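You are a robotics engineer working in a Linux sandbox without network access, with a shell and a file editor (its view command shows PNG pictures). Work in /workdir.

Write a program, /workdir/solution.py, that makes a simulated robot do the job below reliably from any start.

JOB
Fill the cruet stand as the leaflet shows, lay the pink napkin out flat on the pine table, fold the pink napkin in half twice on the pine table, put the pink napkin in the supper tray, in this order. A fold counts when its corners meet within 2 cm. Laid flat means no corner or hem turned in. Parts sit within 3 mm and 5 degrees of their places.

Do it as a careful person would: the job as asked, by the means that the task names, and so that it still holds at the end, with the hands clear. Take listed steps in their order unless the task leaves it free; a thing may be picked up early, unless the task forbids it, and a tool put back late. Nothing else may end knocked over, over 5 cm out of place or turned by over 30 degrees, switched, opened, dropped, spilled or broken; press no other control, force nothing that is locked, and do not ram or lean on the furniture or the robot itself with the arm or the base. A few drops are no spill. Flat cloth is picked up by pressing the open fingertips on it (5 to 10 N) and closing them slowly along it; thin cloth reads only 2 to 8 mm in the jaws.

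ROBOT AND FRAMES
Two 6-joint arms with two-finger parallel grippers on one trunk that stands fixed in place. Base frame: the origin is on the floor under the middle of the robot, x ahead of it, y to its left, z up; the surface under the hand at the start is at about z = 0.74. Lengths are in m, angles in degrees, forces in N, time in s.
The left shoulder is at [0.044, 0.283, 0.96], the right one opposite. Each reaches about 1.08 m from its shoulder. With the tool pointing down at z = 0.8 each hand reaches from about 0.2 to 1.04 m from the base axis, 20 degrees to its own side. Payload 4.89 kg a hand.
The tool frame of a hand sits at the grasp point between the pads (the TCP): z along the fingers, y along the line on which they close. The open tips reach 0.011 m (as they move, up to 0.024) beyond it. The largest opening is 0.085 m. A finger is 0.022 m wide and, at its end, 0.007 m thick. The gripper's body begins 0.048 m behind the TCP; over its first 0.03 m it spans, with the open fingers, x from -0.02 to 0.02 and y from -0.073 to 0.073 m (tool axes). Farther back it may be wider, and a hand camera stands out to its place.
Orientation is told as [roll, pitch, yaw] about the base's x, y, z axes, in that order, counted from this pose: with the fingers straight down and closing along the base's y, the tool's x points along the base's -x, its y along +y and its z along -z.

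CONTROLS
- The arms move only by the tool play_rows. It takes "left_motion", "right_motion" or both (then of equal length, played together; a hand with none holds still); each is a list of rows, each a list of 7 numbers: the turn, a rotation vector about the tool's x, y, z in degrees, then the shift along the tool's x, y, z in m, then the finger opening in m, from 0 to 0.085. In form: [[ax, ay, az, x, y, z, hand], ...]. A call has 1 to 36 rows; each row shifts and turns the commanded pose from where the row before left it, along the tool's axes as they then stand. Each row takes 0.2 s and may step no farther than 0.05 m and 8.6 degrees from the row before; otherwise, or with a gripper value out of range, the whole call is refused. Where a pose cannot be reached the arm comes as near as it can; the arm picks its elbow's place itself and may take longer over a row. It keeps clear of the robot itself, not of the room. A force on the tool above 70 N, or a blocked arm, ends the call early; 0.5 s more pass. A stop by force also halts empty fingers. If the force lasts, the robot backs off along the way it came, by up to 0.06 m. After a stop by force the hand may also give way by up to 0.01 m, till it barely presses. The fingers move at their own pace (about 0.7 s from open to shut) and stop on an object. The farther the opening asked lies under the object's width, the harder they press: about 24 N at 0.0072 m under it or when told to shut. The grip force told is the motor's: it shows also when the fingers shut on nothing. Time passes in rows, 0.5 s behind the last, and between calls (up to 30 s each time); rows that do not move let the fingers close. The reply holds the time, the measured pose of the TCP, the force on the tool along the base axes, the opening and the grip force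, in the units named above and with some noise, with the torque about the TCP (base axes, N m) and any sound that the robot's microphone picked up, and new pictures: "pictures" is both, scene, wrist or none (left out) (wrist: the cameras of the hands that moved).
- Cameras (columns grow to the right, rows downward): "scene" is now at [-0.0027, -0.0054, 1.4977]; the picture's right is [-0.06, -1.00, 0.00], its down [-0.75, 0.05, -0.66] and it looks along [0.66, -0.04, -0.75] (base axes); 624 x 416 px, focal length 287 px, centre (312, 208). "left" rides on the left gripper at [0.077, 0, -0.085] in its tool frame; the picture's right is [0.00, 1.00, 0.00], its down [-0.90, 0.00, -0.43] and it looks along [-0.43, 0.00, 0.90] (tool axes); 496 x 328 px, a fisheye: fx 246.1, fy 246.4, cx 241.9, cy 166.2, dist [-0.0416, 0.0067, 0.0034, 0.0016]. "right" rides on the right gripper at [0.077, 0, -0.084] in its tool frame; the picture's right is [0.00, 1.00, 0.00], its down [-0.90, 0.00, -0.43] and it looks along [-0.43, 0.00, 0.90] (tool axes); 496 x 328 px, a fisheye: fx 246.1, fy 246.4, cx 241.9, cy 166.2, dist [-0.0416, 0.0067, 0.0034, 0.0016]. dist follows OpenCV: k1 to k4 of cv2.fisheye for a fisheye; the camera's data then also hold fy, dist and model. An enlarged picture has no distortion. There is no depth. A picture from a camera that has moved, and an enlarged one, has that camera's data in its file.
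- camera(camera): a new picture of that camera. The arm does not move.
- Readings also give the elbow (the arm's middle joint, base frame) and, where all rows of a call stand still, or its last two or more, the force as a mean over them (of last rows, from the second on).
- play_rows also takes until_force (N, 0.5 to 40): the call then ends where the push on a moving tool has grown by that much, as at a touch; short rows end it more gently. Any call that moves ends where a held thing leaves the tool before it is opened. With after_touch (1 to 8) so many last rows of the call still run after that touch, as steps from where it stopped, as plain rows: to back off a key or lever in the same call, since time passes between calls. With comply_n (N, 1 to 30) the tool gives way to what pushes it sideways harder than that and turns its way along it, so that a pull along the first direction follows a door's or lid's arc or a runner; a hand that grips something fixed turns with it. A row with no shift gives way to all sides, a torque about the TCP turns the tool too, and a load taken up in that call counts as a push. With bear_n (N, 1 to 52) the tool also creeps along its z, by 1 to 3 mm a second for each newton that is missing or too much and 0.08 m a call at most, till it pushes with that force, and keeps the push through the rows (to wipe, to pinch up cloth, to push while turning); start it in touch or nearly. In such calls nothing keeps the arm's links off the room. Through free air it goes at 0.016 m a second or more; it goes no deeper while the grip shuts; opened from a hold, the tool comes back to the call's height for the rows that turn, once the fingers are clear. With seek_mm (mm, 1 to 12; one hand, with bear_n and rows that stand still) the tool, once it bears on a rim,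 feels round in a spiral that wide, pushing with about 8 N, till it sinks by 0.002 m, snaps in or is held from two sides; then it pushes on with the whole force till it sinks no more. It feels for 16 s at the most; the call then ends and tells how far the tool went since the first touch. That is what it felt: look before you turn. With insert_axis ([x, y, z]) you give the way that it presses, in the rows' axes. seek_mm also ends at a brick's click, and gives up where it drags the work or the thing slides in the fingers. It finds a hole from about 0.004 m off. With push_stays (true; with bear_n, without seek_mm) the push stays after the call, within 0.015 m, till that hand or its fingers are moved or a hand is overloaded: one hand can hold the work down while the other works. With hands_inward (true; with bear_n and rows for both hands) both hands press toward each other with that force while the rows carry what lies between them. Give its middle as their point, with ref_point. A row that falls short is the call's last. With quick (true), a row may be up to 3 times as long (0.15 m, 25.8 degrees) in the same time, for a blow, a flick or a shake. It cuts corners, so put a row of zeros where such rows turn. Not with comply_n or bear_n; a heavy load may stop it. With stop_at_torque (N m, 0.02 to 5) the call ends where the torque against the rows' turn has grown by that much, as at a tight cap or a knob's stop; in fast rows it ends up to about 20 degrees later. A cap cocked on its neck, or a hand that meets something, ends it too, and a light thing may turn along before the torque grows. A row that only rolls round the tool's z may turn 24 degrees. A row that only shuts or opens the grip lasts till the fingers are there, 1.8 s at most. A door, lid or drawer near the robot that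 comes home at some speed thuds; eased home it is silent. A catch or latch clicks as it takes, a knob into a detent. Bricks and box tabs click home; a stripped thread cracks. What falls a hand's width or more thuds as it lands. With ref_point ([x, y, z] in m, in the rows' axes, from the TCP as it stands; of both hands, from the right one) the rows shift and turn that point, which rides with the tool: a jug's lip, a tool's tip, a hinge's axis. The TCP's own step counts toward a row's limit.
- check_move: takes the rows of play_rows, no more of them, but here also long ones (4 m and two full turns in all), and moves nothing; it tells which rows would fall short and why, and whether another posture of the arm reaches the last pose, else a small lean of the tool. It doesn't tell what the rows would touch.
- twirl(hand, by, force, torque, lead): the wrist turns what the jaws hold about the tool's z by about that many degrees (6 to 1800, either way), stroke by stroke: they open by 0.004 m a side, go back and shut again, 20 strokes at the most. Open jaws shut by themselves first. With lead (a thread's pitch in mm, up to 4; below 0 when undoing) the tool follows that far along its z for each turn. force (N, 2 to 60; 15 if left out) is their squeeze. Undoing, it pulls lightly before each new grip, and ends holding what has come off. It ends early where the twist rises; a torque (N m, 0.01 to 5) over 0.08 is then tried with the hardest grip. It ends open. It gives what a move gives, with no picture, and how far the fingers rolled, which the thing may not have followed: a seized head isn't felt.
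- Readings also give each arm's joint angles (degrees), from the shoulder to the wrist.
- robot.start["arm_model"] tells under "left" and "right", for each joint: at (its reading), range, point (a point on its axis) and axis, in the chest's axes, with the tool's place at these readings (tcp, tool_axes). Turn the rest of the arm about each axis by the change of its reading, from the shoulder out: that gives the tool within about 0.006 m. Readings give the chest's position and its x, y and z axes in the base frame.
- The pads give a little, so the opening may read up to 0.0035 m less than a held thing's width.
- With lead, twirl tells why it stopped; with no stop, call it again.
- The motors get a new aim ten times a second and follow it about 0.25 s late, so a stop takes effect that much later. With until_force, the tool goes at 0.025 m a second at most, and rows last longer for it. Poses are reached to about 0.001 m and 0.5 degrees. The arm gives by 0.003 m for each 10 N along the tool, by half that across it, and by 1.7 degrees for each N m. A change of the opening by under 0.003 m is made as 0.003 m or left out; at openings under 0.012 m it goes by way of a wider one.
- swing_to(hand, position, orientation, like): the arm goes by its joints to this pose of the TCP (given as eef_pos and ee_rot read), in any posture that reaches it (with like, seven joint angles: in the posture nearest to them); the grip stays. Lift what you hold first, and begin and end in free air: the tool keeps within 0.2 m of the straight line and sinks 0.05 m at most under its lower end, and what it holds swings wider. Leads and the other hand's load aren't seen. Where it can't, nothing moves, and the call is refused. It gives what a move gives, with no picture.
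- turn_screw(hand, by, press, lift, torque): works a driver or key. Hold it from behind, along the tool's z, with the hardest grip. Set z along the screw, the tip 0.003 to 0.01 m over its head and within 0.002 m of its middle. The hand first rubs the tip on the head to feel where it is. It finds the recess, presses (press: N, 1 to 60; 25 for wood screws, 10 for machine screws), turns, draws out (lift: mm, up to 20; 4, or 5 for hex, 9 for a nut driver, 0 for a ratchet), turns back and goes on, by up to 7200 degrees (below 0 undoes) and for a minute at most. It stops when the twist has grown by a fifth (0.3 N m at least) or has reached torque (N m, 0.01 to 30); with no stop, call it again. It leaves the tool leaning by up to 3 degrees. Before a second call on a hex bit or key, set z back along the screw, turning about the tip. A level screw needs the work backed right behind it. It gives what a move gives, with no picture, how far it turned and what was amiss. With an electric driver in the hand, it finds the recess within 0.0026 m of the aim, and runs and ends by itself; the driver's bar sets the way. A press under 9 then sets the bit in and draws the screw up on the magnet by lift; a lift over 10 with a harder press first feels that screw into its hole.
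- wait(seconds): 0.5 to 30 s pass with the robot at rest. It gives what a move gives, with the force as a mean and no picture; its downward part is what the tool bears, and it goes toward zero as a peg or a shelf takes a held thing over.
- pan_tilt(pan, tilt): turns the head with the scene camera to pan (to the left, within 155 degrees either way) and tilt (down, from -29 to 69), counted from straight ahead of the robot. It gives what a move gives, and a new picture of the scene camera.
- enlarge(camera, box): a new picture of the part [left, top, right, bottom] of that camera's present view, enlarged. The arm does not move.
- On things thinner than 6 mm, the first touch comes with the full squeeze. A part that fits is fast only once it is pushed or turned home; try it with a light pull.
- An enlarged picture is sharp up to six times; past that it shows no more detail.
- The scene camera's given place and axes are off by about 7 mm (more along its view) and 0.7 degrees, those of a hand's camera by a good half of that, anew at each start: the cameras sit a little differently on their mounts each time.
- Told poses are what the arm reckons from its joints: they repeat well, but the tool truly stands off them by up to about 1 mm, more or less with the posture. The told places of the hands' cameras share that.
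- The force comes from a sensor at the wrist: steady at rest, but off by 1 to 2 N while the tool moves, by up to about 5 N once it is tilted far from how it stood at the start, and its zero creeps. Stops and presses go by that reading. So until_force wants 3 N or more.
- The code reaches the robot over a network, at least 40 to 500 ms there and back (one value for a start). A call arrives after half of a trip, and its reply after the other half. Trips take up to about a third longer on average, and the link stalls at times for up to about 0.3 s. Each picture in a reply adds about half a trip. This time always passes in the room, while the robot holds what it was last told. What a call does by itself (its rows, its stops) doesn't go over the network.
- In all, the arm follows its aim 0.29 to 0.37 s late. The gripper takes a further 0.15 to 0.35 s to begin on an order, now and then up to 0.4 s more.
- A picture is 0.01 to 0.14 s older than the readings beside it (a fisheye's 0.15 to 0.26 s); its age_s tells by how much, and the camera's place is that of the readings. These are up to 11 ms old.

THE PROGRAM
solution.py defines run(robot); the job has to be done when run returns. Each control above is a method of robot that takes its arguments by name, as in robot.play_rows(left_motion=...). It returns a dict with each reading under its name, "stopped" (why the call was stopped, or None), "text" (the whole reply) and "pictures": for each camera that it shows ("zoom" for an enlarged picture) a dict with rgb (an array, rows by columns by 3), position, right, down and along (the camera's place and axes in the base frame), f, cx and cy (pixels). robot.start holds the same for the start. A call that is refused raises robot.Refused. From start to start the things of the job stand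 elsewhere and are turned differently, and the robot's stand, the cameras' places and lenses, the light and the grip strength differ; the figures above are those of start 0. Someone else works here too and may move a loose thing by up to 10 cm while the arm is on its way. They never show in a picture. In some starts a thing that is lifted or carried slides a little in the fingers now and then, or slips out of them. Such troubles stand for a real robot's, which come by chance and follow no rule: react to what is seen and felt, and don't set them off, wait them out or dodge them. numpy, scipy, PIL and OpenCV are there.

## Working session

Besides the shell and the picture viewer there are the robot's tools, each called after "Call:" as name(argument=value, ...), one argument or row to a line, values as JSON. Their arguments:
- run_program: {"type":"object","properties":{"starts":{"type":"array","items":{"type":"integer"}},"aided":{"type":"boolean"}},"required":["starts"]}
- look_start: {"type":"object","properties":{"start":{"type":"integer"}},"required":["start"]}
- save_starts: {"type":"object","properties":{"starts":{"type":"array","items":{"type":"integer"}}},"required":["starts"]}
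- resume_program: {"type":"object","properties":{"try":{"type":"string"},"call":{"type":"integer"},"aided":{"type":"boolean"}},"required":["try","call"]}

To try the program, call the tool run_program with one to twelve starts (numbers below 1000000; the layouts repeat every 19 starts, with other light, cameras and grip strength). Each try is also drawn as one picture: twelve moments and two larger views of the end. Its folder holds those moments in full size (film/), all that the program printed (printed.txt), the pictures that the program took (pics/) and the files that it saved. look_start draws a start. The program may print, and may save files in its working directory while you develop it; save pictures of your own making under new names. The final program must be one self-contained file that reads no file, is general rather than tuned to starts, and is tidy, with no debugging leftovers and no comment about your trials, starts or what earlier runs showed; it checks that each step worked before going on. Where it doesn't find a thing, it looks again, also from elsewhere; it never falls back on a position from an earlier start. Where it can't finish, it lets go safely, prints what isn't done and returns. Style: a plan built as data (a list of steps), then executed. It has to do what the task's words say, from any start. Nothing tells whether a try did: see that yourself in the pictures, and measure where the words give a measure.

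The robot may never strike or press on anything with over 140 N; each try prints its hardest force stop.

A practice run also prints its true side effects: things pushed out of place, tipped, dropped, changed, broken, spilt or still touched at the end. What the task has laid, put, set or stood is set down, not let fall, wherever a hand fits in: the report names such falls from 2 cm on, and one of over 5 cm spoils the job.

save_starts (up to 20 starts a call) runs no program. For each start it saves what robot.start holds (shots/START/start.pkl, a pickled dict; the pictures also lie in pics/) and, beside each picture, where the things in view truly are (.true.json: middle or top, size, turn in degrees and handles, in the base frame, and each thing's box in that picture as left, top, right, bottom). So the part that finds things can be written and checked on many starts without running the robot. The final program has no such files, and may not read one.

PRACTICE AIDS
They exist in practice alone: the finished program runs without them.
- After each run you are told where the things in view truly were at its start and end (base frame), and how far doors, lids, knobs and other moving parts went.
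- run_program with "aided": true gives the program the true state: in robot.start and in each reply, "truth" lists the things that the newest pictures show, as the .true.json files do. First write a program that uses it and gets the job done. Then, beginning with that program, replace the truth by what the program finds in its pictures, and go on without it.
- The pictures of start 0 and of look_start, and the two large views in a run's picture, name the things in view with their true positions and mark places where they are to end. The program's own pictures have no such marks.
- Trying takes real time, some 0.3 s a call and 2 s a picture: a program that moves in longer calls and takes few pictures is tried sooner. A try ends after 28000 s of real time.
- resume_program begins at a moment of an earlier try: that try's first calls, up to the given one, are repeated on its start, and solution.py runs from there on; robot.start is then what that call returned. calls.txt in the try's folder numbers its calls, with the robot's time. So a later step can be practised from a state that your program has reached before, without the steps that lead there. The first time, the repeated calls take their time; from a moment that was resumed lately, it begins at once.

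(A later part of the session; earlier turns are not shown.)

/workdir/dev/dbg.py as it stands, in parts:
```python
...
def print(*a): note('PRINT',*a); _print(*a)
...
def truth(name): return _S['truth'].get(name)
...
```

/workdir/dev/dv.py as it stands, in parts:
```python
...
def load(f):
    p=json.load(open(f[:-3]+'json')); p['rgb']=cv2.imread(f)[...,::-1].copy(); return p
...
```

```bash
cd /workdir; cat dev/p5_scene.py dev/p6_cruet.py
```

```text
# ---------------------------------------------------------------- the hand among the things

def box_corners(x, y, z):
    return np.array(list(itertools.product(x, y, z)), float)


def hand_boxes(opening):
    """Fingers, gripper, camera and wrist as boxes in the tool's frame: ranges of x, y and z."""
    tip, gap = fingertip(opening), opening / 2
    fingers = [((-half, half), (side * gap, side * (gap + thick)), reach) for side in (-1, 1)
               for half, thick, reach in ((0.011, 0.0075, (tip - 0.038, tip)), (0.014, 0.03, (-0.045, tip - 0.036)))]
    span = 0.056 + 0.2 * opening
    return fingers + [((-0.02, 0.02), (-span, span), (-0.078, -0.045)), ((-0.04, 0.04), (-0.063, 0.063), (-0.15, -0.078)),
                      ((0.04, 0.1), (-0.022, 0.022), (-0.12, -0.068)), ((-0.05, 0.05), (-0.05, 0.05), (-0.3, -0.15))]


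def hand_solids(pose, oversize):
    boxes = [box_corners(*box) for box in hand_boxes(pose.opening)]
    return [pose.position + (box + oversize * np.sign(box - box.mean(0))) @ pose.axes.T for box in boxes]


def finger_solids(pose):
    """What of the hand its own camera sees."""
    return hand_solids(pose, 0.0015)[:5]


def hand_points(pose):
    """Points on the hand's underside."""
    points = [box_corners(np.linspace(*x, int(abs(x[1] - x[0]) / 0.012) + 2), np.linspace(*y, int(abs(y[1] - y[0]) / 0.012) + 2), z[1:])
              for x, y, z in hand_boxes(pose.opening)]
    return pose.position + np.vstack(points) @ pose.axes.T


def room_left(points, posts):
    """The least gap between the points and upright posts, each (x, y, radius, top over the table)."""
    posts = posts[np.all((posts[:, :2] > points[:, :2].min(0) - 0.1) & (posts[:, :2] < points[:, :2].max(0) + 0.1), 1)]
    aside = np.linalg.norm(points[:, None, :2] - posts[:, :2], axis=-1) - posts[:, 2]
    return float(np.min(np.maximum(aside, points[:, 2:] - TABLE_Z - posts[:, 3]), initial=0.06))


def posts_at(places, radius, top):
    places = np.reshape(places, (-1, 2))
    return np.column_stack([places, np.full(len(places), radius), np.full(len(places), top)])


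def yaw_of(axes):
    return heading(left_of(-axes[:2, 1]))


class Scene:
    """What is known of the table and the things on it."""

    def __init__(self, rig):
        self.rig = rig
        self.table = self.grid = self.wood = self.sight = None
        self.leaflet = self.tray = self.stand = None
        self.loose = {}
        self.seated = []
        self.cloth = np.empty((0, 2))

    def foot_in(self, stand, name):
        return at_height(hole_of(stand, name), PARTS[name].seat)

    def contents(self, stand):
        """What stands up from the stand, as solids."""
        handle = [at_height(stand.to_base(box_corners(u, (HANDLE_ROW - 0.004, HANDLE_ROW + 0.004), [0])[:, :2].repeat(2, 0)), np.tile(h, 4))
                  for u, h in (((-0.035, -0.027), (STAND_TOP, HANDLE_TOP)), ((0.027, 0.035), (STAND_TOP, HANDLE_TOP)),
                               ((-0.033, 0.033), (HANDLE_TOP - 0.012, HANDLE_TOP + 0.002)))]
        return handle + [solid for name in self.seated for solid in part_solids(PARTS[name].shape, self.foot_in(stand, name))]

    def posts(self, without=(), cloth=True):
        """All that stands on the table, as posts."""
        posts = [posts_at(self.cloth if cloth else [], 0.008, 0.04)]
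        feet = {name: at_height(xy, 0.0) for name, xy in self.loose.items()}
        if self.stand:
            feet.update({name: self.foot_in(self.stand, name) for name in self.seated})
            block = box_corners(np.linspace(-0.115, 0.115, 17), (-0.026, 0.0, 0.026), [0])[:, :2]
            handle = np.linspace([-HANDLE_HALF, HANDLE_ROW], [HANDLE_HALF, HANDLE_ROW], 11)
            posts += [posts_at(self.stand.to_base(block), 0.011, STAND_TOP), posts_at(self.stand.to_base(handle), 0.0035, HANDLE_TOP)]
        for name, foot in feet.items():
            if name not in without:
                posts += [posts_at(foot[:2], radius, foot[2] - TABLE_Z + height) for radius, height in PARTS[name].shape.profile[1:]]
        if self.tray:
            corners = self.tray.corners(TRAY_HALF - 0.005)
            posts += [posts_at(np.linspace(a, b, 24), 0.007, TRAY_RIM) for a, b in zip(corners, np.roll(corners, 1, 0))]
        if self.leaflet:
            for top in np.linspace(0.03, LEAFLET_TOP, 7):
                row = np.linspace([-LEAFLET_HALF, LEAFLET_LEAN * top], [LEAFLET_HALF, LEAFLET_LEAN * top], 22)
                posts.append(posts_at(self.leaflet.to_base(row), 0.012, top))
            posts.append(posts_at(self.leaflet.to_base(box_corners((-0.17, 0.0, 0.17), (0.14, 0.18), [0])[:, :2]), 0.05, LEAFLET_TOP))
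        return np.vstack(posts)

    def is_open_table(self, xy, margin=0.0):
        """Which places lie on the table's top and not behind the leaflet, as the scene camera sees it."""
        inside = np.all(np.abs(self.table.to_local(xy)) < TABLE_HALF - margin, -1)
        if self.leaflet:
            camera = self.leaflet.to_local(self.rig.camera_now("scene").position)
            local = self.leaflet.to_local(xy)
            crossing = camera[0] + (local[..., 0] - camera[0]) * -camera[1] / np.maximum(local[..., 1] - camera[1], 1e-3)
            inside &= ~((local[..., 1] > -0.005 - margin) & (np.abs(crossing) < LEAFLET_HALF + 0.02 + margin))
        return inside

    def travel(self, goals, load=0.0):
        """Bring hands to poses over the table, round the leaflet; load is how far what they hold hangs under the TCP."""
        posts = self.posts()
        paths = {}
        for hand, goal in goals.items():
            start = self.rig.aim[hand]
            goal = Pose(*(old if new is None else new for old, new in zip(start, goal)))
            halfway = turn_about([0, 0, 1], (yaw_of(goal.axes) - yaw_of(start.axes)) / 2) @ start.axes
            top = max(start.position[2], goal.position[2])

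            def route(back):
                ends = [np.append(pose.position[:2], top) for pose in (start, goal)]
                ends = [end if reach_to_spare(hand, end, pose.axes) > 0.003 else pose.position for end, pose in zip(ends, (start, goal))]
                middle = np.append((ends[0] + ends[1])[:2] / 2 - [back, 0.0], top)
                return [Pose(ends[0], start.axes, start.opening), Pose(middle, halfway, goal.opening),
                        Pose(ends[1], goal.axes, goal.opening), goal]

            def room(path):
                between = [a._replace(position=a.position + part * (b.position - a.position), axes=(a, b)[part > 0.5].axes)
                           for a, b in zip(path[:2], path[1:3]) for part in (0.2, 0.4, 0.6, 0.8, 1.0)][:-1]
                return min(room_left(np.vstack([hand_points(pose), pose.position - [0, 0, load]]), posts) for pose in between)

            paths[hand] = max((route(back) for back in (0.0, 0.08, 0.16, 0.3)), key=lambda path: min(room(path), 0.015))
        self.rig.go(paths)

    def park(self, hands=HANDS):
        """Take the hands out of the scene camera's view of the table."""
        places = {hand: np.array([0.4, 0.54 * SIDE[hand], 1.1]) for hand in hands}
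        away = [hand for hand in hands if distance(self.rig.pose(hand).position, places[hand]) > 0.02]
        if away:
            self.rig.go({hand: [Pose(np.append(self.rig.aim[hand].position[:2], max(self.rig.aim[hand].position[2], TABLE_Z + 0.16)))] for hand in away})
            self.travel({hand: Pose(places[hand], tool_axes()) for hand in away})

    def find_table(self):
        self.park()
        for pan, tilt in ((None, None), (0, 46), (0, 35), (20, 46), (-20, 46)):
            if pan is not None:
                self.rig.turn_head(pan, tilt)
            view = self.rig.picture("scene")
            self.table = find_table(view)
            if self.table and view.shows(at_height(self.table.corners(TABLE_HALF), 0.0), 8).all():
                break
        if not self.table:
            raise Trouble("the pine table is not in sight")
        corners = self.table.corners(TABLE_HALF)
        self.grid = Grid(corners.min(0), corners.max(0), 0.004)

    def calibrate(self):
        """Learn how the cameras sit on their mounts, from pictures of the table's grain out of many poses."""
        rig, pictures = self.rig, {hand: [] for hand in HANDS}
        for yaw, height, ahead in ((0, 0.28, -0.14), (70, 0.21, -0.11), (0, 0.16, -0.09), (-70, 0.21, -0.17)):
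            self.travel({hand: Pose(at_height(self.table.to_base([ahead, 0.05 + 0.27 * SIDE[hand]]), height),
                                    tool_axes(yaw, 10), WIDE_OPEN) for hand in HANDS})
            rig.wait(0.5)
            for hand in HANDS:
                pictures[hand].append((hand, rig.picture(hand).picture))
        self.park()
        overhead = [("scene", view.picture) for view in self.scene_views()]
        corners = self.table.corners(TABLE_HALF - 0.01)
        grid = Grid(corners.min(0), corners.max(0), 0.002)
        for hand in HANDS:
            rig.errors, _ = align_on_grain(pictures[hand], rig.errors, [hand], grid)
        rig.errors, agreement = align_on_grain(pictures["left"] + pictures["right"] + overhead, rig.errors, [*HANDS, "scene"], grid)
        if agreement < 0.8:
            raise Trouble("the cameras' pictures of the table do not agree")

    def scene_views(self):
        return [self.rig.close_up("scene", box_around(self.table.to_base([0.0, across]), (TABLE_HALF[0], 0.24), 0.05))
                for across in (0.42, 0.0, -0.42)]

    def look_over(self):
        """Find all things anew with the scene camera."""
        self.park()
        views = self.scene_views()
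        self.wood = wood_colour(log_colours(views[1].from_above(self.grid)[0]))
        self.take_in(Sight(views))

    def take_in(self, sight):
        self.sight = sight
        self.leaflet = find_leaflet(sight, self.grid) or self.leaflet
        allowed = self.is_open_table(self.grid.xy)
        self.tray = find_tray(sight, self.grid)
        self.stand = find_stand(sight, self.grid, allowed, self.contents)
        places = Grid(self.grid.low, self.grid.xy[-1, -1], 0.002).xy.reshape(-1, 2)
        places = places[self.is_open_table(places)]
        found = {name: find_part(sight, name, places) for name in PARTS if name not in self.seated}
        self.loose = {name: xy for name, xy in found.items() if xy is not None}
        cloth = cloth_mask(sight, self.grid, 0.015, allowed)
        self.cloth = np.empty((0, 2)) if cloth is None else self.grid.xy[::3, ::3][cloth[::3, ::3]]
        for xy in self.loose.values():
            self.cloth = self.cloth[np.linalg.norm(self.cloth - xy, axis=1) > 0.03]


def survey(scene):
    scene.find_table()
    scene.calibrate()
    scene.look_over()


# ---------------------------------------------------------------- filling the stand

LOOK_HEIGHT, CARRY_HEIGHT = 0.155, 0.122
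GRIP_PLAY, RELEASE_PLAY = 0.02, 0.008
Hold = namedtuple("Hold", "hand foot lean")


def grip_pose(shape, foot, yaw, pitch, play):
    axes = tool_axes(yaw, pitch)
    tips = foot + [0, 0, shape.tips + 0.011 * abs(np.sin(np.radians(pitch)))]
    return Pose(tips - axes[:, 2] * fingertip(shape.held), axes, shape.held + play)


def best_grip(hand, shape, foot, pitch, play, posts):
    """(merit, pose) of the way round to hold a part at this place that leaves the hand the most room."""
    options = [(-1.0, None)]
    for yaw in range(-120, 121, 10):
        pose = grip_pose(shape, foot, yaw, pitch, play)
        raised = pose.position + [0, 0, CARRY_HEIGHT + 0.01]
        if reach_to_spare(hand, raised, pose.axes) > 0.004:
            room = room_left(hand_points(pose), posts)
            options.append((min(room, 0.008) + 0.1 * min(room, 0.025) - 1e-5 * abs(yaw) - 2e-4 * abs(pitch), pose))
    return max(options, key=lambda option: option[0])


def choose_grip(scene, name):
    """The hand, its lean and its pose for taking the part, such that it can also set it into the stand."""
    shape, posts = PARTS[name].shape, scene.posts(without=[name])
    options = []
    for hand, pitch in itertools.product(HANDS, (0, -15, -28)):
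        take, pose = best_grip(hand, shape, at_height(scene.loose[name], 0.0), pitch, GRIP_PLAY, posts)
        put, _ = best_grip(hand, shape, scene.foot_in(scene.stand, name), pitch, RELEASE_PLAY, scene.posts([name, "mustard pot"]))
        options.append((min(take, put), hand, pitch, pose))
        if options[-1][0] > 0.004:
            break
    merit, hand, pitch, pose = max(options, key=lambda option: option[0])
    if merit < -0.02:
        raise Trouble(f"no hand can reach both the {name} and its place")
    return hand, pitch, pose


def hand_edges(scene, hand, points, solids=()):
    """The edges in a close-up of these points from the hand's camera."""
    rig = scene.rig
    return Edges(rig.close_up(hand, points), [*finger_solids(rig.pose(hand)), *solids])


def take_part(scene, name):
    """Look at the part from close by, close the fingers on it and note how it sits in them."""
    rig, shape = scene.rig, PARTS[name].shape
    height = shape.profile[-1][1]
    hand, pitch, pose = choose_grip(scene, name)
    foot = at_height(scene.loose[name], 0.0)
    scene.travel({hand: pose._replace(position=at_height(pose.position, LOOK_HEIGHT), opening=0.07)})
    rig.wait(0.5)
    seen, support = fit_part(hand_edges(scene, hand, box_around(foot, 0.04, height)), shape, foot, 0.012)
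    note("look", name, seen, support)
    if support < 0.65:
        raise Trouble(f"the {name} is not where it was")
    pose = pose._replace(position=pose.position + seen - foot)
    foot, scene.loose[name] = seen, seen[:2]
    above = pose.position + [0, 0, height - shape.tips + 0.008]
    rig.go({hand: [pose._replace(position=at_height(above, LOOK_HEIGHT))]})
    rig.go({hand: [Pose(np.maximum(above, at_height(above, 0.13)))]})
    if rig.move({hand: [pose]}, until_force=4):
        raise Trouble(f"the fingers met something on their way down to the {name}")
    rig.grip({hand: 0.0})
    rig.go({hand: [Pose()]})
    note("grip", name, rig.width(hand), rig.squeeze(hand))
    if abs(rig.width(hand) - shape.held + 0.001) > 0.004:
        raise Trouble(f"the fingers did not close on the {name}")
    seen, support = fit_part(hand_edges(scene, hand, box_around(foot, 0.03, height)), shape, foot, 0.003)
    pose = rig.pose(hand)
    note("held", name, seen, support, pose.axes.T @ (seen - pose.position))
    foot = seen if support > 0.5 else foot
    del scene.loose[name]
    return Hold(hand, pose.axes.T @ (foot - pose.position), pose.axes.T), pitch


def held_part(rig, hold):
    """The held part's foot and axes in the base frame."""
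    pose = rig.pose(hold.hand)
    return pose.position + pose.axes @ hold.foot, pose.axes @ hold.lean


def review_hold(scene, name, hold):
    """See whether the part has slid or swung between the fingers."""
    rig, shape = scene.rig, PARTS[name].shape
    pose = rig.pose(hold.hand)
    foot, lean = held_part(rig, hold)
    edges = hand_edges(scene, hold.hand, np.vstack(part_solids(shape, foot, lean) + [foot - [0, 0, 0.02]]))
    pivot = foot + lean[:, 2] * (shape.tips + 0.01)

    def moved(values):
        swing = turn_about(pose.axes[:, 1], values[2])
        return pivot + swing @ (foot - pivot) + pose.axes[:, [0, 2]] @ values[:2], swing @ lean

    def outline(values):
        new_foot, new_lean = moved(values)
        return part_outline(shape, new_foot, edges.view, new_lean)

    values, support = edges.fit(outline, np.zeros(3), np.array([0.002, 0.003, 4.0]))
    note("review", name, values * [1000, 1000, 1], support)
    return hold


def sight_hole(scene, name, hold):
    """Where the held part's foot is to go, as the hand's camera sees it now."""
    rig = scene.rig
    solids = part_solids(PARTS[name].shape, *held_part(rig, hold))
    if PARTS[name].shape is LID:
        pot = scene.foot_in(scene.stand, "mustard pot")
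        edges = hand_edges(scene, hold.hand, box_around(pot, 0.035, 0.05), solids)
        seen, support = fit_part(edges, POT, pot, 0.004, STAND_TOP)
        goal = at_height(seen, PARTS[name].seat)
    else:
        near = scene.stand.to_base([np.clip(PARTS[name].hole, -0.04, 0.04), 0.0])
        region = at_height(Frame(near, scene.stand.yaw).corners((0.095, 0.045)), STAND_TOP)
        edges = hand_edges(scene, hold.hand, region, solids + scene.contents(scene.stand))
        stand, support = fit_stand(edges, scene.stand, 0.005)
        scene.stand = stand if support > 0.5 else scene.stand
        goal = scene.foot_in(scene.stand, name)
    note("hole", name, goal, scene.stand.yaw, support)
    return goal if support > 0.5 else None


def set_part(scene, name, hold, pitch):
    """Carry the held part over its place and lower it until it stands there."""
    rig, part, hand = scene.rig, PARTS[name], hold.hand
    rim = STAND_TOP if part.shape is not LID else part.seat + 0.006
    _, pose = best_grip(hand, part.shape, scene.foot_in(scene.stand, name), pitch, RELEASE_PLAY, scene.posts(["mustard pot"] if part.shape is LID else []))

    def holding(foot):
        return Pose(foot - pose.axes @ hold.foot, pose.axes)

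    rig.go({hand: [Pose(rig.aim[hand].position + [0, 0, CARRY_HEIGHT])]}, speed=0.15)
    scene.travel({hand: holding(at_height(hole_of(scene.stand, name), CARRY_HEIGHT))}, load=hold.foot[2])
    rig.wait(0.5)
    hold = review_hold(scene, name, hold)
    goal = sight_hole(scene, name, hold)
    if goal is None:
        raise Trouble("the stand is not where it was")
    rig.go({hand: [holding(at_height(goal, CARRY_HEIGHT)), holding(at_height(goal, rim + 0.03))]}, speed=0.12)
    rig.settle([hand])
    hold = review_hold(scene, name, hold)
    again = sight_hole(scene, name, hold)
    goal = goal if again is None else again
    rig.go({hand: [holding(at_height(goal, rim + 0.005))]}, speed=0.06)
    rig.settle([hand])
    stopped = rig.move({hand: [holding(goal - [0, 0, 0.005])]}, speed=0.01, until_force=4)
    note("down", name, stopped, held_part(rig, hold)[0] - goal, rig.force(hand))
    rig.grip({hand: part.shape.held + RELEASE_PLAY})
    rig.go({hand: [Pose()]})
    rig.go({hand: [Pose(at_height(rig.aim[hand].position, LOOK_HEIGHT + 0.01))]}, speed=0.12)
    rig.go({hand: [Pose(opening=0.07)]}, rest=2)
    edges = hand_edges(scene, hand, box_around(goal, 0.035, part.seat + part.shape.profile[-1][1]))
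    seen, support = fit_part(edges, part.shape, goal, 0.005, STAND_TOP - part.seat)
    note("seated", name, seen - goal, support)
    scene.seated.append(name)


def seat_part(scene, name):
    if name not in scene.loose or not scene.stand:
        raise Trouble(f"the {name} or the stand is not in sight")
    hold, pitch = take_part(scene, name)
    set_part(scene, name, hold, pitch)
```

```bash
cd /workdir; cat dev/p7_cloth.py dev/p8_napkin.py dev/p9_plan.py dev/dbg.py dev/x1.py dev/mk.sh dev/dv.py
```

```text
# ---------------------------------------------------------------- seeing the napkin

NAPKIN = 0.3
STRIPES, STRIPE_HALF = (0.062, 0.15, 0.238), 0.009
CLOTH_CELL = 0.001

# inward: the unit vector that halves the corner; merit: near 1 for a true corner that lies open.
Corner = namedtuple("Corner", "tip inward merit")


def meeting_point(first, second):
    """Where the straight lines through two sets of points cross."""
    normals = [np.linalg.svd(points - points.mean(0))[2][1] for points in (first, second)]
    if abs(np.linalg.det(normals)) < 0.3:
        return (first[0] + second[0]) / 2
    return np.linalg.solve(normals, [normal @ points.mean(0) for normal, points in zip(normals, (first, second))])


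class Cloth:
    """The napkin from above: its patch on a fine map, its outline in steps of 1 mm, and its corners."""

    def __init__(self, grid, mask, pink):
        self.grid, self.mask, self.pink = grid, mask, pink
        self.area = float(mask.sum()) * grid.cell ** 2
        self.centre = grid.xy[mask].mean(0)
        contour = max(cv2.findContours(mask.astype(np.uint8), cv2.RETR_EXTERNAL, cv2.CHAIN_APPROX_NONE)[0], key=len)
        points = ndimage.gaussian_filter1d(grid.places(contour[:, 0]), 1.5, axis=0, mode="wrap")
        if cv2.contourArea(points.astype(np.float32), oriented=True) < 0:
            points = points[::-1]
        points = np.vstack([points, points[:1]])
        length = np.append(0, np.cumsum(np.linalg.norm(np.diff(points, axis=0), axis=1)))
        self.outline = np.column_stack([np.interp(np.arange(0, length[-1], 0.001), length, column) for column in points.T])
        self.corners = self._find_corners()

    def _stretch(self, start, first, last):
        """The outline from so many to so many mm beyond a point of it; counter-clockwise if they are positive."""
        return self.outline[(start + np.arange(first, last, np.sign(last - first))) % len(self.outline)]

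    def _angles(self, span):
        ahead, behind = (np.roll(self.outline, shift, 0) - self.outline for shift in (-span, span))
        return np.degrees(np.arctan2(behind[:, 1], behind[:, 0]) - np.arctan2(ahead[:, 1], ahead[:, 0])) % 360

    def _stripe_match(self, index, way):
        """How well the outline on one side of a point shows a hem's first stripe."""
        hem = self._stretch(index, 0, 110 * way)
        along = way * (self._stretch(index, 3 * way, 113 * way) - self._stretch(index, -3 * way, 107 * way))
        inside = hem + 0.005 * along[:, ::-1] * [-1, 1] / np.linalg.norm(along, axis=1, keepdims=True)
        pink = sample(self.pink, self.grid.pixels(inside))
        return float(max(pink[start:start + 12].mean() for start in range(46, 68)) - 2 * pink[6:40].mean() - 0.5 * pink[90:].mean())

    def _find_corners(self):
        near, far = self._angles(12), self._angles(40)
        blunt = (2 * near + far) / 3
        corners = []
        for index in np.flatnonzero((blunt == ndimage.minimum_filter1d(blunt, 41, mode="wrap")) & (blunt < 135)):
            sides = [self._stretch(index, 4 * way, 22 * way) for way in (1, -1)]
            tip = meeting_point(*sides)
            tip = tip if distance(tip, self.outline[index]) < 0.004 else self.outline[index]
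            inward = unit(sum(unit(side[-1] - tip) for side in sides))
            square = np.exp(-((near[index] - 93) / 35) ** 2 - ((far[index] - 86) / 35) ** 2)
            stripes = np.mean([max(self._stripe_match(index, way), 0.0) for way in (1, -1)])
            corners.append(Corner(tip, inward, float(0.4 * square + 0.3 * stripes + 0.3 * square * stripes)))
        return sorted(corners, key=lambda corner: -corner.merit)


def see_cloth(sight, grid, allowed=True):
    mask = cloth_mask(sight, grid, 0.002, allowed)
    return None if mask is None else Cloth(grid, mask, sight.map(grid, ["pink"], 0.002))


# ---------------------------------------------------------------- handling the napkin

PINCH_FORCE, EMPTY_JAWS = 7, 0.0008
PINCH = dict(across=True, opening=0.024, inset=0.013)
HANG_HEIGHT = 0.325

# A hand that holds cloth: the tool's axes at the pinch, and which way the cloth's rim faced there.
Pinch = namedtuple("Pinch", "axes outward")


def look_at_napkin(scene, around, reach=0.24):
    """The napkin as the scene camera sees it past the arms."""
    rig = scene.rig
    view = rig.close_up("scene", box_around(around, reach))
    sight = Sight([view])
    grid = Grid.around(around, reach + 0.04, CLOTH_CELL)
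    solids = [solid for hand in HANDS for solid in rig.arm_solids(hand) + hand_solids(rig.pose(hand), 0.004)]
    solids += scene.contents(scene.stand) if scene.stand else []
    hidden, _ = view.from_above(grid, 0.002, covered_by(view, solids))
    cloth = see_cloth(sight, grid, scene.is_open_table(grid.xy) & (hidden < 0.5))
    if cloth is None:
        raise Trouble("the napkin is not where it was")
    show_cloth(view, cloth)
    return cloth


def tips_at(xy, height, axes, opening=0.0):
    """The pose with the fingertips at this height over the table."""
    return Pose(at_height(xy, height) - axes[:, 2] * fingertip(opening), axes, opening)


def pinch_pose(scene, hand, xy, closing, opening, turn=0.0):
    """The pose just over a pinch, the way round that leaves the most room; turn is how the hand will turn afterwards."""
    posts = scene.posts(cloth=False)

    def merit(pose):
        yaws = np.array([0.0, turn]) + yaw_of(pose.axes)
        camera_out = SIDE[hand] * pose.axes[1, 0]
        return (min(room_left(hand_points(pose), posts), 0.015) + 0.002 * camera_out
                - 0.001 * max(np.abs(yaws + 10).max() - 135, 0))

    return max((tips_at(xy, 0.008, tool_axes(yaw), opening) for yaw in wrap(heading(closing) + np.array([90, -90]))), key=merit)


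def pinch(scene, poses):
    """Press the open fingertips on the cloth and close them along it."""
    rig = scene.rig
    scene.travel({hand: pose._replace(position=pose.position + [0, 0, 0.11]) for hand, pose in poses.items()})
    rig.go({hand: [pose] for hand, pose in poses.items()}, speed=0.12)
    rig.move({hand: [Pose()] * 4 + [Pose(opening=pose.opening * part) for part in (0.66, 0.33, 0.0)] for hand, pose in poses.items()},
             rest=2, bear_n=PINCH_FORCE)
    note("pinch", [(hand, rig.width(hand), rig.squeeze(hand), rig.pose(hand).position) for hand in poses])
    rig.go({hand: [Pose(rig.aim[hand].position + [0, 0, 0.012])] for hand in poses}, speed=0.06)
    check_held(rig, poses)


def check_held(rig, hands):
    note("  held", [(hand, rig.width(hand), rig.squeeze(hand), rig.force(hand)) for hand in hands])
    for hand in hands:
        if rig.width(hand) < EMPTY_JAWS:
            raise Trouble(f"the {hand} hand does not hold the napkin")


def pinch_corners(scene, corners, outwards):
    """Pinch a corner with each hand named; outwards is the way each corner is to point later on."""
    poses = {}
    for hand, corner in corners.items():
        closing = left_of(corner.inward) if PINCH["across"] else corner.inward
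        turn = wrap(heading(outwards[hand]) - heading(-corner.inward))
        poses[hand] = pinch_pose(scene, hand, corner.tip + PINCH["inset"] * corner.inward, closing, PINCH["opening"], turn)
    pinch(scene, poses)
    return {hand: Pinch(poses[hand].axes, -corner.inward) for hand, corner in corners.items()}


def turned(held, outward):
    return turn_about([0, 0, 1], wrap(heading(outward) - heading(held.outward))) @ held.axes


def let_go(scene, hands, opening=0.03):
    rig = scene.rig
    rig.grip({hand: opening for hand in hands})
    rig.go({hand: [Pose(rig.aim[hand].position + [0, 0, 0.04])] for hand in hands}, speed=0.08)


def tips_of(rig, hand):
    aim = rig.aim[hand]
    return aim.position + aim.axes[:, 2] * fingertip(0.0)


def choose_bed(scene):
    """Where the napkin can lie flat with the most free table round it, and how much that is."""
    grid = scene.grid
    free = np.all(np.abs(scene.table.to_local(grid.xy)) < TABLE_HALF - 0.008, -1)
    for x, y, radius, top in scene.posts(cloth=False):
        free &= np.linalg.norm(grid.xy - [x, y], axis=-1) > radius + (0.02 if top > 0.06 else 0.0)
    room = (ndimage.distance_transform_edt(free) - ndimage.distance_transform_edt(~free)).astype(np.float32) * grid.cell
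    square = Grid.around((0, 0), NAPKIN / 2 + 0.001, NAPKIN / 8).xy.reshape(-1, 2)
    centres = grid.xy[::2, ::2].reshape(-1, 2)
    centres = centres[(np.abs(centres[:, 1]) < 0.2) & (centres[:, 0] < 0.76)]
    options = []
    for yaw in range(-20, 21, 5):
        margin = sample(room, grid.pixels(centres[:, None] + Frame(np.zeros(2), yaw).to_base(square)), -1).min(1)
        merit = np.minimum(margin, 0.05) - 0.0003 * abs(yaw) - 0.04 * np.abs(centres[:, 1]) - 0.03 * centres[:, 0]
        options.append((merit.max(), margin[merit.argmax()], Frame(centres[merit.argmax()], yaw)))
    _, margin, bed = max(options, key=lambda option: option[0])
    return bed, float(margin)


def diagonal(bed, way, hand):
    return unit(bed.to_base([way, SIDE[hand]]) - bed.centre)


def pair_at(bed, axes, span, along, height, lean=0.0):
    """Both hands side by side over the bed; lean points their fingers along its first axis."""
    tilt = turn_about([*left_of(direction(bed.yaw)), 0], -lean)
    return {hand: tips_at(bed.to_base([along, SIDE[hand] * span / 2]), height, tilt @ axes[hand]) for hand in HANDS}


def in_step(stations):
    return {hand: [station[hand] for station in stations] for hand in stations[0]}


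def hang_and_lay(scene, held, bed, way):
    """Lift the napkin by two corners till it hangs, draw the hem taut, and lay it down towards this end of the bed."""
    rig = scene.rig
    axes = {hand: turned(held[hand], diagonal(bed, way, hand)) for hand in HANDS}
    tips = {hand: tips_of(rig, hand) for hand in HANDS}
    span = min(distance(*tips.values()), 0.24)
    start, end = -way * (NAPKIN / 2 + 0.035), way * (NAPKIN / 2 - 0.012)
    middle = float(np.clip(bed.to_local(np.mean(list(tips.values()), 0))[0], -0.05, 0.05))
    lean = 20 if way < 0 else 0
    rig.go(in_step([pair_at(bed, axes, span, middle, 0.2)]), speed=0.15)
    rig.go(in_step([pair_at(bed, axes, span, middle, HANG_HEIGHT)]), speed=0.15)
    check_held(rig, HANDS)
    stopped = rig.move(in_step([pair_at(bed, axes, 0.29, middle, HANG_HEIGHT)]), speed=0.008, until_force=3)
    span = distance(*(tips_of(rig, hand) for hand in HANDS))
    note("taut", span, stopped)
    check_held(rig, HANDS)
    span -= 0.005
    rig.go(in_step([pair_at(bed, axes, span, middle, HANG_HEIGHT), pair_at(bed, axes, span, start, HANG_HEIGHT, lean)]), speed=0.12, rest=4)
    check_held(rig, HANDS)
    snapshot(scene, bed.centre, 0.2)
    rig.go(in_step([pair_at(bed, axes, span, start + way * 0.005, 0.29, lean), pair_at(bed, axes, span, end - way * 0.04, 0.025),
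                    pair_at(bed, axes, span, end, 0.005)]), speed=0.12)
    check_held(rig, HANDS)
    let_go(scene, HANDS)


def clear_view(scene, bed):
    """Take the hands aside, just out of the scene camera's view of the bed."""
    rig = scene.rig
    rig.go({hand: [Pose(at_height(rig.aim[hand].position, max(rig.aim[hand].position[2] - TABLE_Z, 0.15)))] for hand in HANDS})
    scene.travel({hand: Pose(at_height([0.5, bed.centre[1] + 0.38 * SIDE[hand]], 0.25), tool_axes()) for hand in HANDS})


def corner_near(cloth, place):
    return min(cloth.corners, key=lambda corner: distance(corner.tip, place))


def spread_napkin(scene):
    rig = scene.rig
    bed, margin = choose_bed(scene)
    note("bed", bed, margin)
    scene.bed = bed
    cloth = look_at_napkin(scene, scene.cloth.mean(0), 0.18)
    first = max(cloth.corners, key=lambda corner: corner.merit + 0.3 * corner.inward[0])
    outwards = {hand: diagonal(bed, -1, hand) for hand in HANDS}
    held = pinch_corners(scene, {"left": first}, outwards)
    other = min(cloth.corners, key=lambda corner: corner.tip[1])
    goal = other.tip + 0.235 * unit(unit(first.tip - other.tip) + [0, 1.0])
    rig.go({"left": [tips_at(goal, 0.03, turned(held["left"], outwards["left"]))]}, speed=0.1)
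    cloth = look_at_napkin(scene, cloth.centre, 0.2)
    second = max(cloth.corners, key=lambda corner: corner.merit - 5 * distance(corner.tip, other.tip))
    held.update(pinch_corners(scene, {"right": second}, outwards))
    hang_and_lay(scene, held, bed, -1)
    clear_view(scene, bed)
    cloth = look_at_napkin(scene, bed.centre, 0.2)
    corners = {hand: corner_near(cloth, bed.to_base([0.17, 0.17 * SIDE[hand]])) for hand in HANDS}
    held = pinch_corners(scene, corners, {hand: diagonal(bed, 1, hand) for hand in HANDS})
    hang_and_lay(scene, held, bed, 1)
    clear_view(scene, bed)


def first_fold(scene):
    rig, bed = scene.rig, scene.bed
    cloth = look_at_napkin(scene, bed.centre, 0.2)
    far, near = ({hand: corner_near(cloth, bed.to_base([0.17 * way, 0.17 * SIDE[hand]])) for hand in HANDS} for way in (1, -1))
    held = pinch_corners(scene, far, {hand: -far[hand].inward for hand in HANDS})
    starts = {hand: tips_of(rig, hand)[:2] for hand in HANDS}
    back = unit(sum(near[hand].tip - far[hand].tip for hand in HANDS))
    ends = {hand: starts[hand] + back * ((near[hand].tip - starts[hand]) @ back - 0.7 * PINCH["inset"]) for hand in HANDS}
    stations = [{hand: tips_at(starts[hand] + part * (ends[hand] - starts[hand]), height,
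                               turn_about([*left_of(back), 0], lean) @ held[hand].axes) for hand in HANDS}
                for part, height, lean in ((0.25, 0.08, 10), (0.5, 0.125, 20), (0.75, 0.075, 30), (0.94, 0.025, 35), (1.0, 0.012, 35))]
    rig.go(in_step(stations), speed=0.1)
    check_held(rig, HANDS)
    snapshot(scene, bed.centre, 0.0, hands=True)
    let_go(scene, HANDS)
    clear_view(scene, bed)


def second_fold(scene):
    rig, bed = scene.rig, scene.bed
    cloth = look_at_napkin(scene, bed.centre, 0.2)
    local = bed.to_local(cloth.outline)
    low, high = np.percentile(local, 3, axis=0), np.percentile(local, 97, axis=0)
    middle = (low[0] + high[0]) / 2
    start, end = bed.to_base([middle, high[1] - 0.017]), bed.to_base([middle, low[1] + 0.012])
    back = unit(end - start)
    pose = pinch_pose(scene, "left", start, back, 0.024)
    pinch(scene, {"left": pose})
    rig.go({"left": [tips_at(start + part * (end - start), height, turn_about([*left_of(back), 0], lean) @ pose.axes)
                     for part, height, lean in ((0.25, 0.08, 10), (0.5, 0.125, 20), (0.75, 0.075, 30), (0.94, 0.03, 35), (1.0, 0.016, 35))]}, speed=0.1)
    check_held(rig, ["left"])
    snapshot(scene, bed.centre, 0.0)
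    let_go(scene, ["left"])
    clear_view(scene, bed)
    look_at_napkin(scene, bed.centre, 0.2)


# ---------------------------------------------------------------- the plan

Step = namedtuple("Step", "words action arguments", defaults=((),))

PLAN = [
    Step("look over the table", survey),
    *(Step(f"set the {name} in its place", seat_part, (name,)) for name in PARTS),
]


def run(robot):
    scene = Scene(Rig(robot))
    for step in PLAN:
        for attempt in range(3):
            try:
                step.action(scene, *step.arguments)
                break
            except Trouble as trouble:
                print(f"{step.words}: {trouble}")
                scene.rig.grip({hand: 0.06 for hand in HANDS})
                scene.look_over()
    scene.park()


# ======== dev only
import time as _t, json as _j, pickle as _p, traceback as _tb
_log=open('log.txt','w'); _t0=_t.time(); _S={'clock':0,'n':0,'truth':{}}
np.set_printoptions(precision=4,suppress=True,linewidth=200)
def _f(x): return f'{x:.4g}' if isinstance(x,float) else str(x)
def note(*a):
    _log.write(f"[{_S['n']} {_t.time()-_t0:.0f}s sim{_S['clock']:.0f}] "+' '.join(_f(x) for x in a)+'\n'); _log.flush()
_print=print
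def print(*a): note('PRINT',*a); _print(*a)
def keep(name,rgb): cv2.imwrite(f"k{_S['n']:03d}_{name}.jpg",np.clip(rgb,0,255).astype(np.uint8)[...,::-1])
def truth(name): return _S['truth'].get(name)
def _take(r):
    t=r.get('truth')
    if t:
        for x in (t['things'] if isinstance(t,dict) else t): _S['truth'].setdefault(x['name'],{}).update(x)
class _Spy:
    def __init__(s,r): s._r=r; s.start=r.start; s.Refused=r.Refused; s._c=open('moves.txt','w'); _take(r.start); _j.dump(r.start.get('truth'),open('truth.json','w'))
    def __getattr__(s,k):
        def call(**kw):
            r=getattr(s._r,k)(**kw); _S['n']+=1; _S['clock']=r.get('clock',_S['clock']); _take(r)
            hs=[h for h in HANDS if h+'_motion' in kw or k=='wait']
            s._c.write(f"{_S['n']} t{_S['clock']} {k} "+' '.join(f'{a}={len(b) if a.endswith("motion") else b}' for a,b in kw.items())+' '+' '.join(f"{h[0].upper()} {r[h+'_eef_pos']} {r[h+'_ee_rot']} F{r[h+'_contact_force']} w{r[h+'_gripper_width']} g{r[h+'_grip_force']}" for h in hs)+f" {r.get('stopped') or ''}\n"); s._c.flush()
            if k=='play_rows' and 'last_text' not in _S: _S['last_text']=1; s._c.write(r['text']+'\n'+str(list(r))+'\n')
            if r.get('stopped') or 'sound' in r.get('text','').lower(): note('  stop',r.get('stopped'),[l for l in r['text'].split('\n') if 'sound' in l.lower()])
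            return r
        return call
_run=run
_init=Scene.__init__
def _init2(s,rig): _init(s,rig); _S['scene']=s
Scene.__init__=_init2
def run(robot):
    try: _run(_Spy(robot))
    except Exception: note('CRASH',_tb.format_exc()); _print('CRASH')
    s=_S['scene']; _p.dump(dict(errors=s.rig.errors,table=tuple(s.table),wood=s.wood),open('state.pkl','wb')); note('END')
import os as _os
START=int(_os.getcwd().split('start')[-1]) if 'start' in _os.getcwd() else -1
note('cwd',_os.getcwd())
def show_cloth(view,c):
    n=truth('pink napkin') or {}
    im=np.ascontiguousarray(view.from_above(c.grid,0.002)[0]); px=lambda p:tuple(np.round(c.grid.pixels(p)).astype(int))
    for p in c.outline[::6]: cv2.circle(im,px(p),0,(0,0,255),-1)
    for k in c.corners: cv2.line(im,px(k.tip),px(k.tip+0.012*k.inward),(0,120,0),1)
    for p in n.get('own_corners',[]): cv2.circle(im,px(np.array(p)),4,(255,0,0),1)
    im=np.ascontiguousarray(im[::-1,::-1]); H,W=im.shape[:2]
    for k in c.corners: x,y=px(k.tip-0.018*k.inward); cv2.putText(im,f'{k.merit:.2f}',(W-x-15,H-y+4),0,0.45,(0,0,0),1,cv2.LINE_AA)
    keep('cloth',im); note('CLOTH area',c.area/0.09,'open',n.get('lies_open'),'top',n.get('top_z'),n.get('own_corners'))
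def snapshot(scene,xy,h,hands=False):
    scene.rig.close_up('scene',box_around(xy,0.2,h))
    if hands:
        for hand in HANDS: scene.rig.picture(hand)
PLAN=[PLAN[0],Step('spread',spread_napkin),Step('f1',first_fold),Step('f2',second_fold)]
PINCH.update([dict(across=True,opening=0.024,inset=0.013),dict(across=True,opening=0.016,inset=0.010),dict(across=False,opening=0.024,inset=0.017),
 dict(across=False,opening=0.016,inset=0.013),dict(across=False,opening=0.03,inset=0.014),dict(across=True,opening=0.032,inset=0.014)][(START//19)%6])
note(PINCH)
#!/bin/sh
cd /workdir; cat dev/p[0-9]_*.py dev/dbg.py "$@" > solution.py; python3 -c "import ast;ast.parse(open('/workdir/solution.py').read())"
import sys,glob,json,time,os,pickle
for f in sorted(glob.glob('/workdir/dev/p[0-9]_*.py')): exec(compile(open(f).read(),f,'exec'))
np.set_printoptions(precision=4,suppress=True,linewidth=160)
def load(f):
    p=json.load(open(f[:-3]+'json')); p['rgb']=cv2.imread(f)[...,::-1].copy(); return p
def save(f,rgb): cv2.imwrite(f,np.clip(rgb,0,255).astype(np.uint8)[...,::-1])
def things(f):
    t=json.load(open(f)); t=t['things'] if isinstance(t,dict) else t
    d={}
    for x in t: d.setdefault(x['name'],{}).update(x)
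    return d
def note(*a): print(*a)
def keep(name,rgb): save(f'/workdir/tmp/{name}.png',rgb)
def draw_cloth(view,c,extra=()):
    im=np.ascontiguousarray(view.from_above(c.grid,0.002)[0]); px=lambda p:tuple(np.round(c.grid.pixels(p)).astype(int))
    for p in c.outline[::4]: cv2.circle(im,px(p),0,(0,0,255),-1)
    for k in c.corners: cv2.line(im,px(k.tip),px(k.tip+0.02*k.inward),(0,120,0),1)
    for p in extra: cv2.circle(im,px(np.array(p)),3,(255,0,0),1)
    im=np.ascontiguousarray(im[::-1,::-1]); H,W=im.shape[:2]
    for k in c.corners: x,y=px(k.tip-0.012*k.inward); cv2.putText(im,f'{k.merit:.2f}',(W-x-15,H-y+4),0,0.45,(0,0,0),1,cv2.LINE_AA)
    return im
```

View /workdir/start0/pics/000_scene.png

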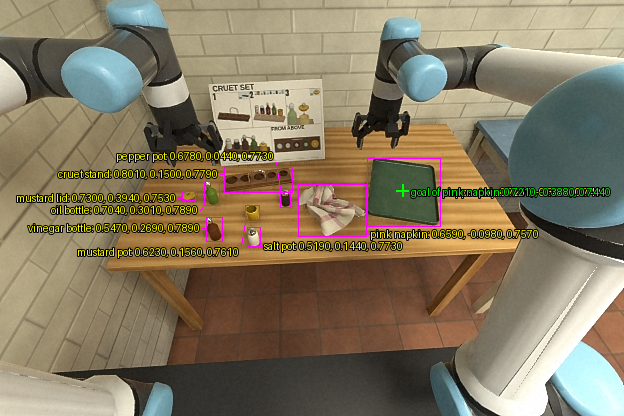

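```bash
cd /workdir; cat dev/p2_calib.py; cat runs/008_start44/log.txt; cat runs/008_start82/log.txt; ls runs/008_start82; python3 -c "
import json;t=json.load(open('runs/008_start82/truth.json'));print(json.dumps(t)[:3000])"; nproc; free -g
```

```text
# ---------------------------------------------------------------- colours and camera mounts

def log_colours(rgb):
    """Per pixel: brightness, redness and blueness, as logarithms, so that a colour cast only shifts them."""
    logs = np.log(np.asarray(rgb, np.float32) + 6.0)
    return np.stack([logs[..., 1], logs[..., 0] - logs[..., 1], logs[..., 2] - logs[..., 1]], -1)


def wood_colour(colours):
    """The commonest warm colour among these, which is the pine table's."""
    colours = colours.reshape(-1, 3)
    warm = colours[(colours[:, 1] > 0.1) & (colours[:, 2] < -0.35) & (colours[:, 0] > 3.6)]
    if len(warm) < 50:
        return np.median(colours, 0)
    colour = np.median(warm, 0)
    for _ in range(3):
        colour = np.median(warm[np.argsort(np.linalg.norm((warm - colour) * [0.3, 1, 1], axis=1))[:len(warm) // 2]], 0)
    return colour.astype(np.float32)


def is_wood(tint):
    """tint: log colours less the table's."""
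    return (np.abs(tint[..., 0]) < 0.5) & (np.abs(tint[..., 1] + 0.2 * tint[..., 0]) < 0.11) & (np.abs(tint[..., 2]) < 0.2)


def blur_within(image, mask, sigma):
    weight = mask.astype(np.float32)
    return cv2.GaussianBlur(image * weight, (0, 0), sigma) / np.maximum(cv2.GaussianBlur(weight, (0, 0), sigma), 1e-3)


def align_on_grain(pictures, errors, free, grid):
    """Adjust the mount errors of the cameras in free until all pictures show the same grain on the grid.

    pictures: list of (camera, picture). Returns the new errors and how well the grain then agrees (0 to 1).
    """
    errors = {camera: error.copy() for camera, error in errors.items()}
    points = at_height(grid.xy, 0.0)
    prior = np.tile([1 / 0.008] * 3 + [1 / 0.005] * 3, len(free)) ** 2
    agreement = 0.0
    for fine in (0.006, 0.006, 0.004, 0.003, 0.002, 0.002, 0.002):
        views = [View(picture, errors[camera]) for camera, picture in pictures]
        colours, masks = [], []
        for view in views:
            rgb, seen = view.from_above(grid)
            colours.append(log_colours(rgb))
            wood = seen & is_wood(colours[-1] - wood_colour(colours[-1][seen][::11]))
            wood = seen & morph(wood, cv2.MORPH_CLOSE, 0.004 / grid.cell)
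            masks.append(morph(wood, cv2.MORPH_ERODE, 0.012 / grid.cell))
        normal, gradient = np.diag(prior), prior * np.concatenate([errors[camera] for camera in free])
        scores = []
        for a, b in itertools.combinations(range(len(views)), 2):
            both = masks[a] & masks[b]
            if both.sum() < 1500 or not {pictures[a][0], pictures[b][0]} & set(free):
                continue
            grains = [blur_within(colours[i][..., 0], both, fine / grid.cell)
                      - blur_within(colours[i][..., 0], both, 4 * fine / grid.cell) for i in (a, b)]
            used = morph(both, cv2.MORPH_ERODE, 2) & (np.indices(grid.shape).sum(0) % 3 == 0)
            if used.sum() < 300:
                continue
            grains = [grain / grain[used].std() for grain in grains]
            slope = np.stack(np.gradient((grains[0] + grains[1]) / 2, grid.cell), -1)[used]
            residual = (grains[0] - grains[1])[used]
            jacobian = np.zeros((len(residual), len(prior)))
            for i, sign in ((a, 1), (b, -1)):
                if pictures[i][0] in free:
                    first = 6 * free.index(pictures[i][0])
                    jacobian[:, first:first + 6] -= sign * grain_shift(views[i], points[used], slope)
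            spread = 1.5 * np.median(np.abs(residual))
            weight = 0.01 / (spread ** 2 + residual ** 2 / 4)
            normal += jacobian.T @ (jacobian * weight[:, None])
            gradient += jacobian.T @ (residual * weight)
            scores.append(1 - spread ** 2 / 2)
        step = np.linalg.solve(normal, -gradient)
        for index, camera in enumerate(free):
            errors[camera] += step[6 * index:6 * index + 6]
        agreement = float(np.median(scores)) if scores else 0.0
    return errors, agreement


def grain_shift(view, points, slope):
    """How far the mapped grain moves along its slope for each of the six mount errors."""
    rays = points - view.position
    pull = np.column_stack([slope, -(slope * rays[:, :2]).sum(1) / rays[:, 2]])
    return np.hstack([np.cross(rays, pull) @ view.axes, pull @ view.axes])
[0 0s sim0] cwd /workdir/runs/008_start44
[0 0s sim0] {'across': False, 'opening': 0.024, 'inset': 0.017}
[27 100s sim29] bed Frame(centre=array([0.61 , 0.031]), yaw=10) 0.009914
[28 104s sim29] CLOTH area 0.3642 open 0.31 top 0.8 [[0.566, 0.133, 0.741], [0.643, 0.051, 0.741], [0.529, -0.07, 0.741], [0.421, 0.07, 0.741]]
[31 128s sim56] pinch [('left', 0.0016, 34.2, array([0.4356, 0.0682, 0.7655]))]
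[32 132s sim57]   held [('left', 0.0016, 33.2, array([ 0.2,  0.4, -0.2]))]
[34 140s sim59] CLOTH area 0.3142 open 0.37 top 0.798 [[0.573, 0.153, 0.741], [0.644, 0.051, 0.741], [0.501, -0.064, 0.741], [0.465, 0.138, 0.762]]
[37 182s sim69] pinch [('right', 0.0, 23.4, array([ 0.5206, -0.0632,  0.7658]))]
[38 186s sim70]   held [('right', 0.0, 23.7, array([ 0.1, -0.3,  0. ]))]
[38 186s sim70] PRINT spread: the right hand does not hold the napkin
[39 191s sim72] END
[0 0s sim0] cwd /workdir/runs/008_start82
[0 0s sim0] {'across': False, 'opening': 0.03, 'inset': 0.014}
[27 103s sim32] bed Frame(centre=array([0.582 , 0.0735]), yaw=0) 0.006861
[28 108s sim32] CLOTH area 0.3627 open 0.31 top 0.8 [[0.566, 0.133, 0.741], [0.643, 0.051, 0.741], [0.529, -0.07, 0.741], [0.421, 0.07, 0.741]]
[31 130s sim61] pinch [('left', 0.0021, 21.9, array([0.4349, 0.069 , 0.7649]))]
[32 135s sim62]   held [('left', 0.0021, 22.6, array([-0.1, -1.2, -0.3]))]
[34 145s sim64] CLOTH area 0.3081 open 0.37 top 0.798 [[0.573, 0.153, 0.741], [0.644, 0.051, 0.741], [0.503, -0.066, 0.741], [0.464, 0.14, 0.763]]
[37 212s sim79] pinch [('right', 0.0, 1.7, array([ 0.5238, -0.0661,  0.7654]))]
[38 217s sim80]   held [('right', 0.0, 0.1, array([ 0.4, -0.1,  0.4]))]
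[38 217s sim80] PRINT spread: the right hand does not hold the napkin
[39 222s sim82] END
calls.txt
film
film.png
k028_cloth.jpg
k034_cloth.jpg
log.txt
moves.txt
pics
printed.txt
solution.py
state.pkl
truth.json
[{"name": "cruet stand", "centre": [0.635, 0.605, 0.779], "size": [0.25, 0.072, 0.078], "yaw": -177.0, "tilt": 0, "foot_top_z": [0.74, 0.818]}, {"name": "salt pot", "centre": [0.622, 0.341, 0.773], "size": [0.032, 0.032, 0.067], "yaw": 23.0, "tilt": 0, "foot_top_z": [0.74, 0.807]}, {"name": "pepper pot", "centre": [0.533, 0.337, 0.773], "size": [0.032, 0.032, 0.067], "yaw": -124.0, "tilt": 0, "foot_top_z": [0.74, 0.807]}, {"name": "vinegar bottle", "centre": [0.748, 0.352, 0.789], "size": [0.036, 0.036, 0.098], "yaw": -137.0, "tilt": 0, "foot_top_z": [0.74, 0.838]}, {"name": "oil bottle", "centre": [0.49, 0.405, 0.789], "size": [0.036, 0.036, 0.098], "yaw": -150.0, "tilt": 0, "foot_top_z": [0.74, 0.838]}, {"name": "mustard pot", "centre": [0.595, 0.198, 0.761], "size": [0.04, 0.04, 0.042], "yaw": -23.0, "tilt": 0, "foot_top_z": [0.74, 0.782]}, {"name": "mustard lid", "centre": [0.804, 0.514, 0.753], "size": [0.042, 0.042, 0.026], "yaw": 21.0, "tilt": 0, "foot_top_z": [0.74, 0.766]}, {"name": "pink napkin", "centre": [0.563, 0.046, 0.757], "corners": [[0.421, 0.07, 0.741], [0.539, -0.085, 0.748], [0.637, 0.01, 0.755], [0.627, 0.133, 0.741]], "top_z": 0.8, "own_corners": [[0.566, 0.133, 0.741], [0.643, 0.051, 0.741], [0.529, -0.07, 0.741], [0.421, 0.07, 0.741]], "lies_open": 0.31}, {"name": "pine table", "top": [0.75, 0.08, 0.74], "size": [1.28, 0.68], "yaw": -90.0}, {"name": "supper tray", "top": [0.627, -0.288, 0.744], "size": [0.234, 0.294], "yaw": -67.0}, {"name": "supper tray", "centre": [0.627, -0.288, 0.749], "size": [0.24, 0.3, 0.018], "yaw": -67.0, "tilt":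 0, "foot_top_z": [0.74, 0.758]}]
2
               total        used        free      shared  buff/cache   available
Mem:               3           0           3           0           0           3
Swap:              0           0           0
```

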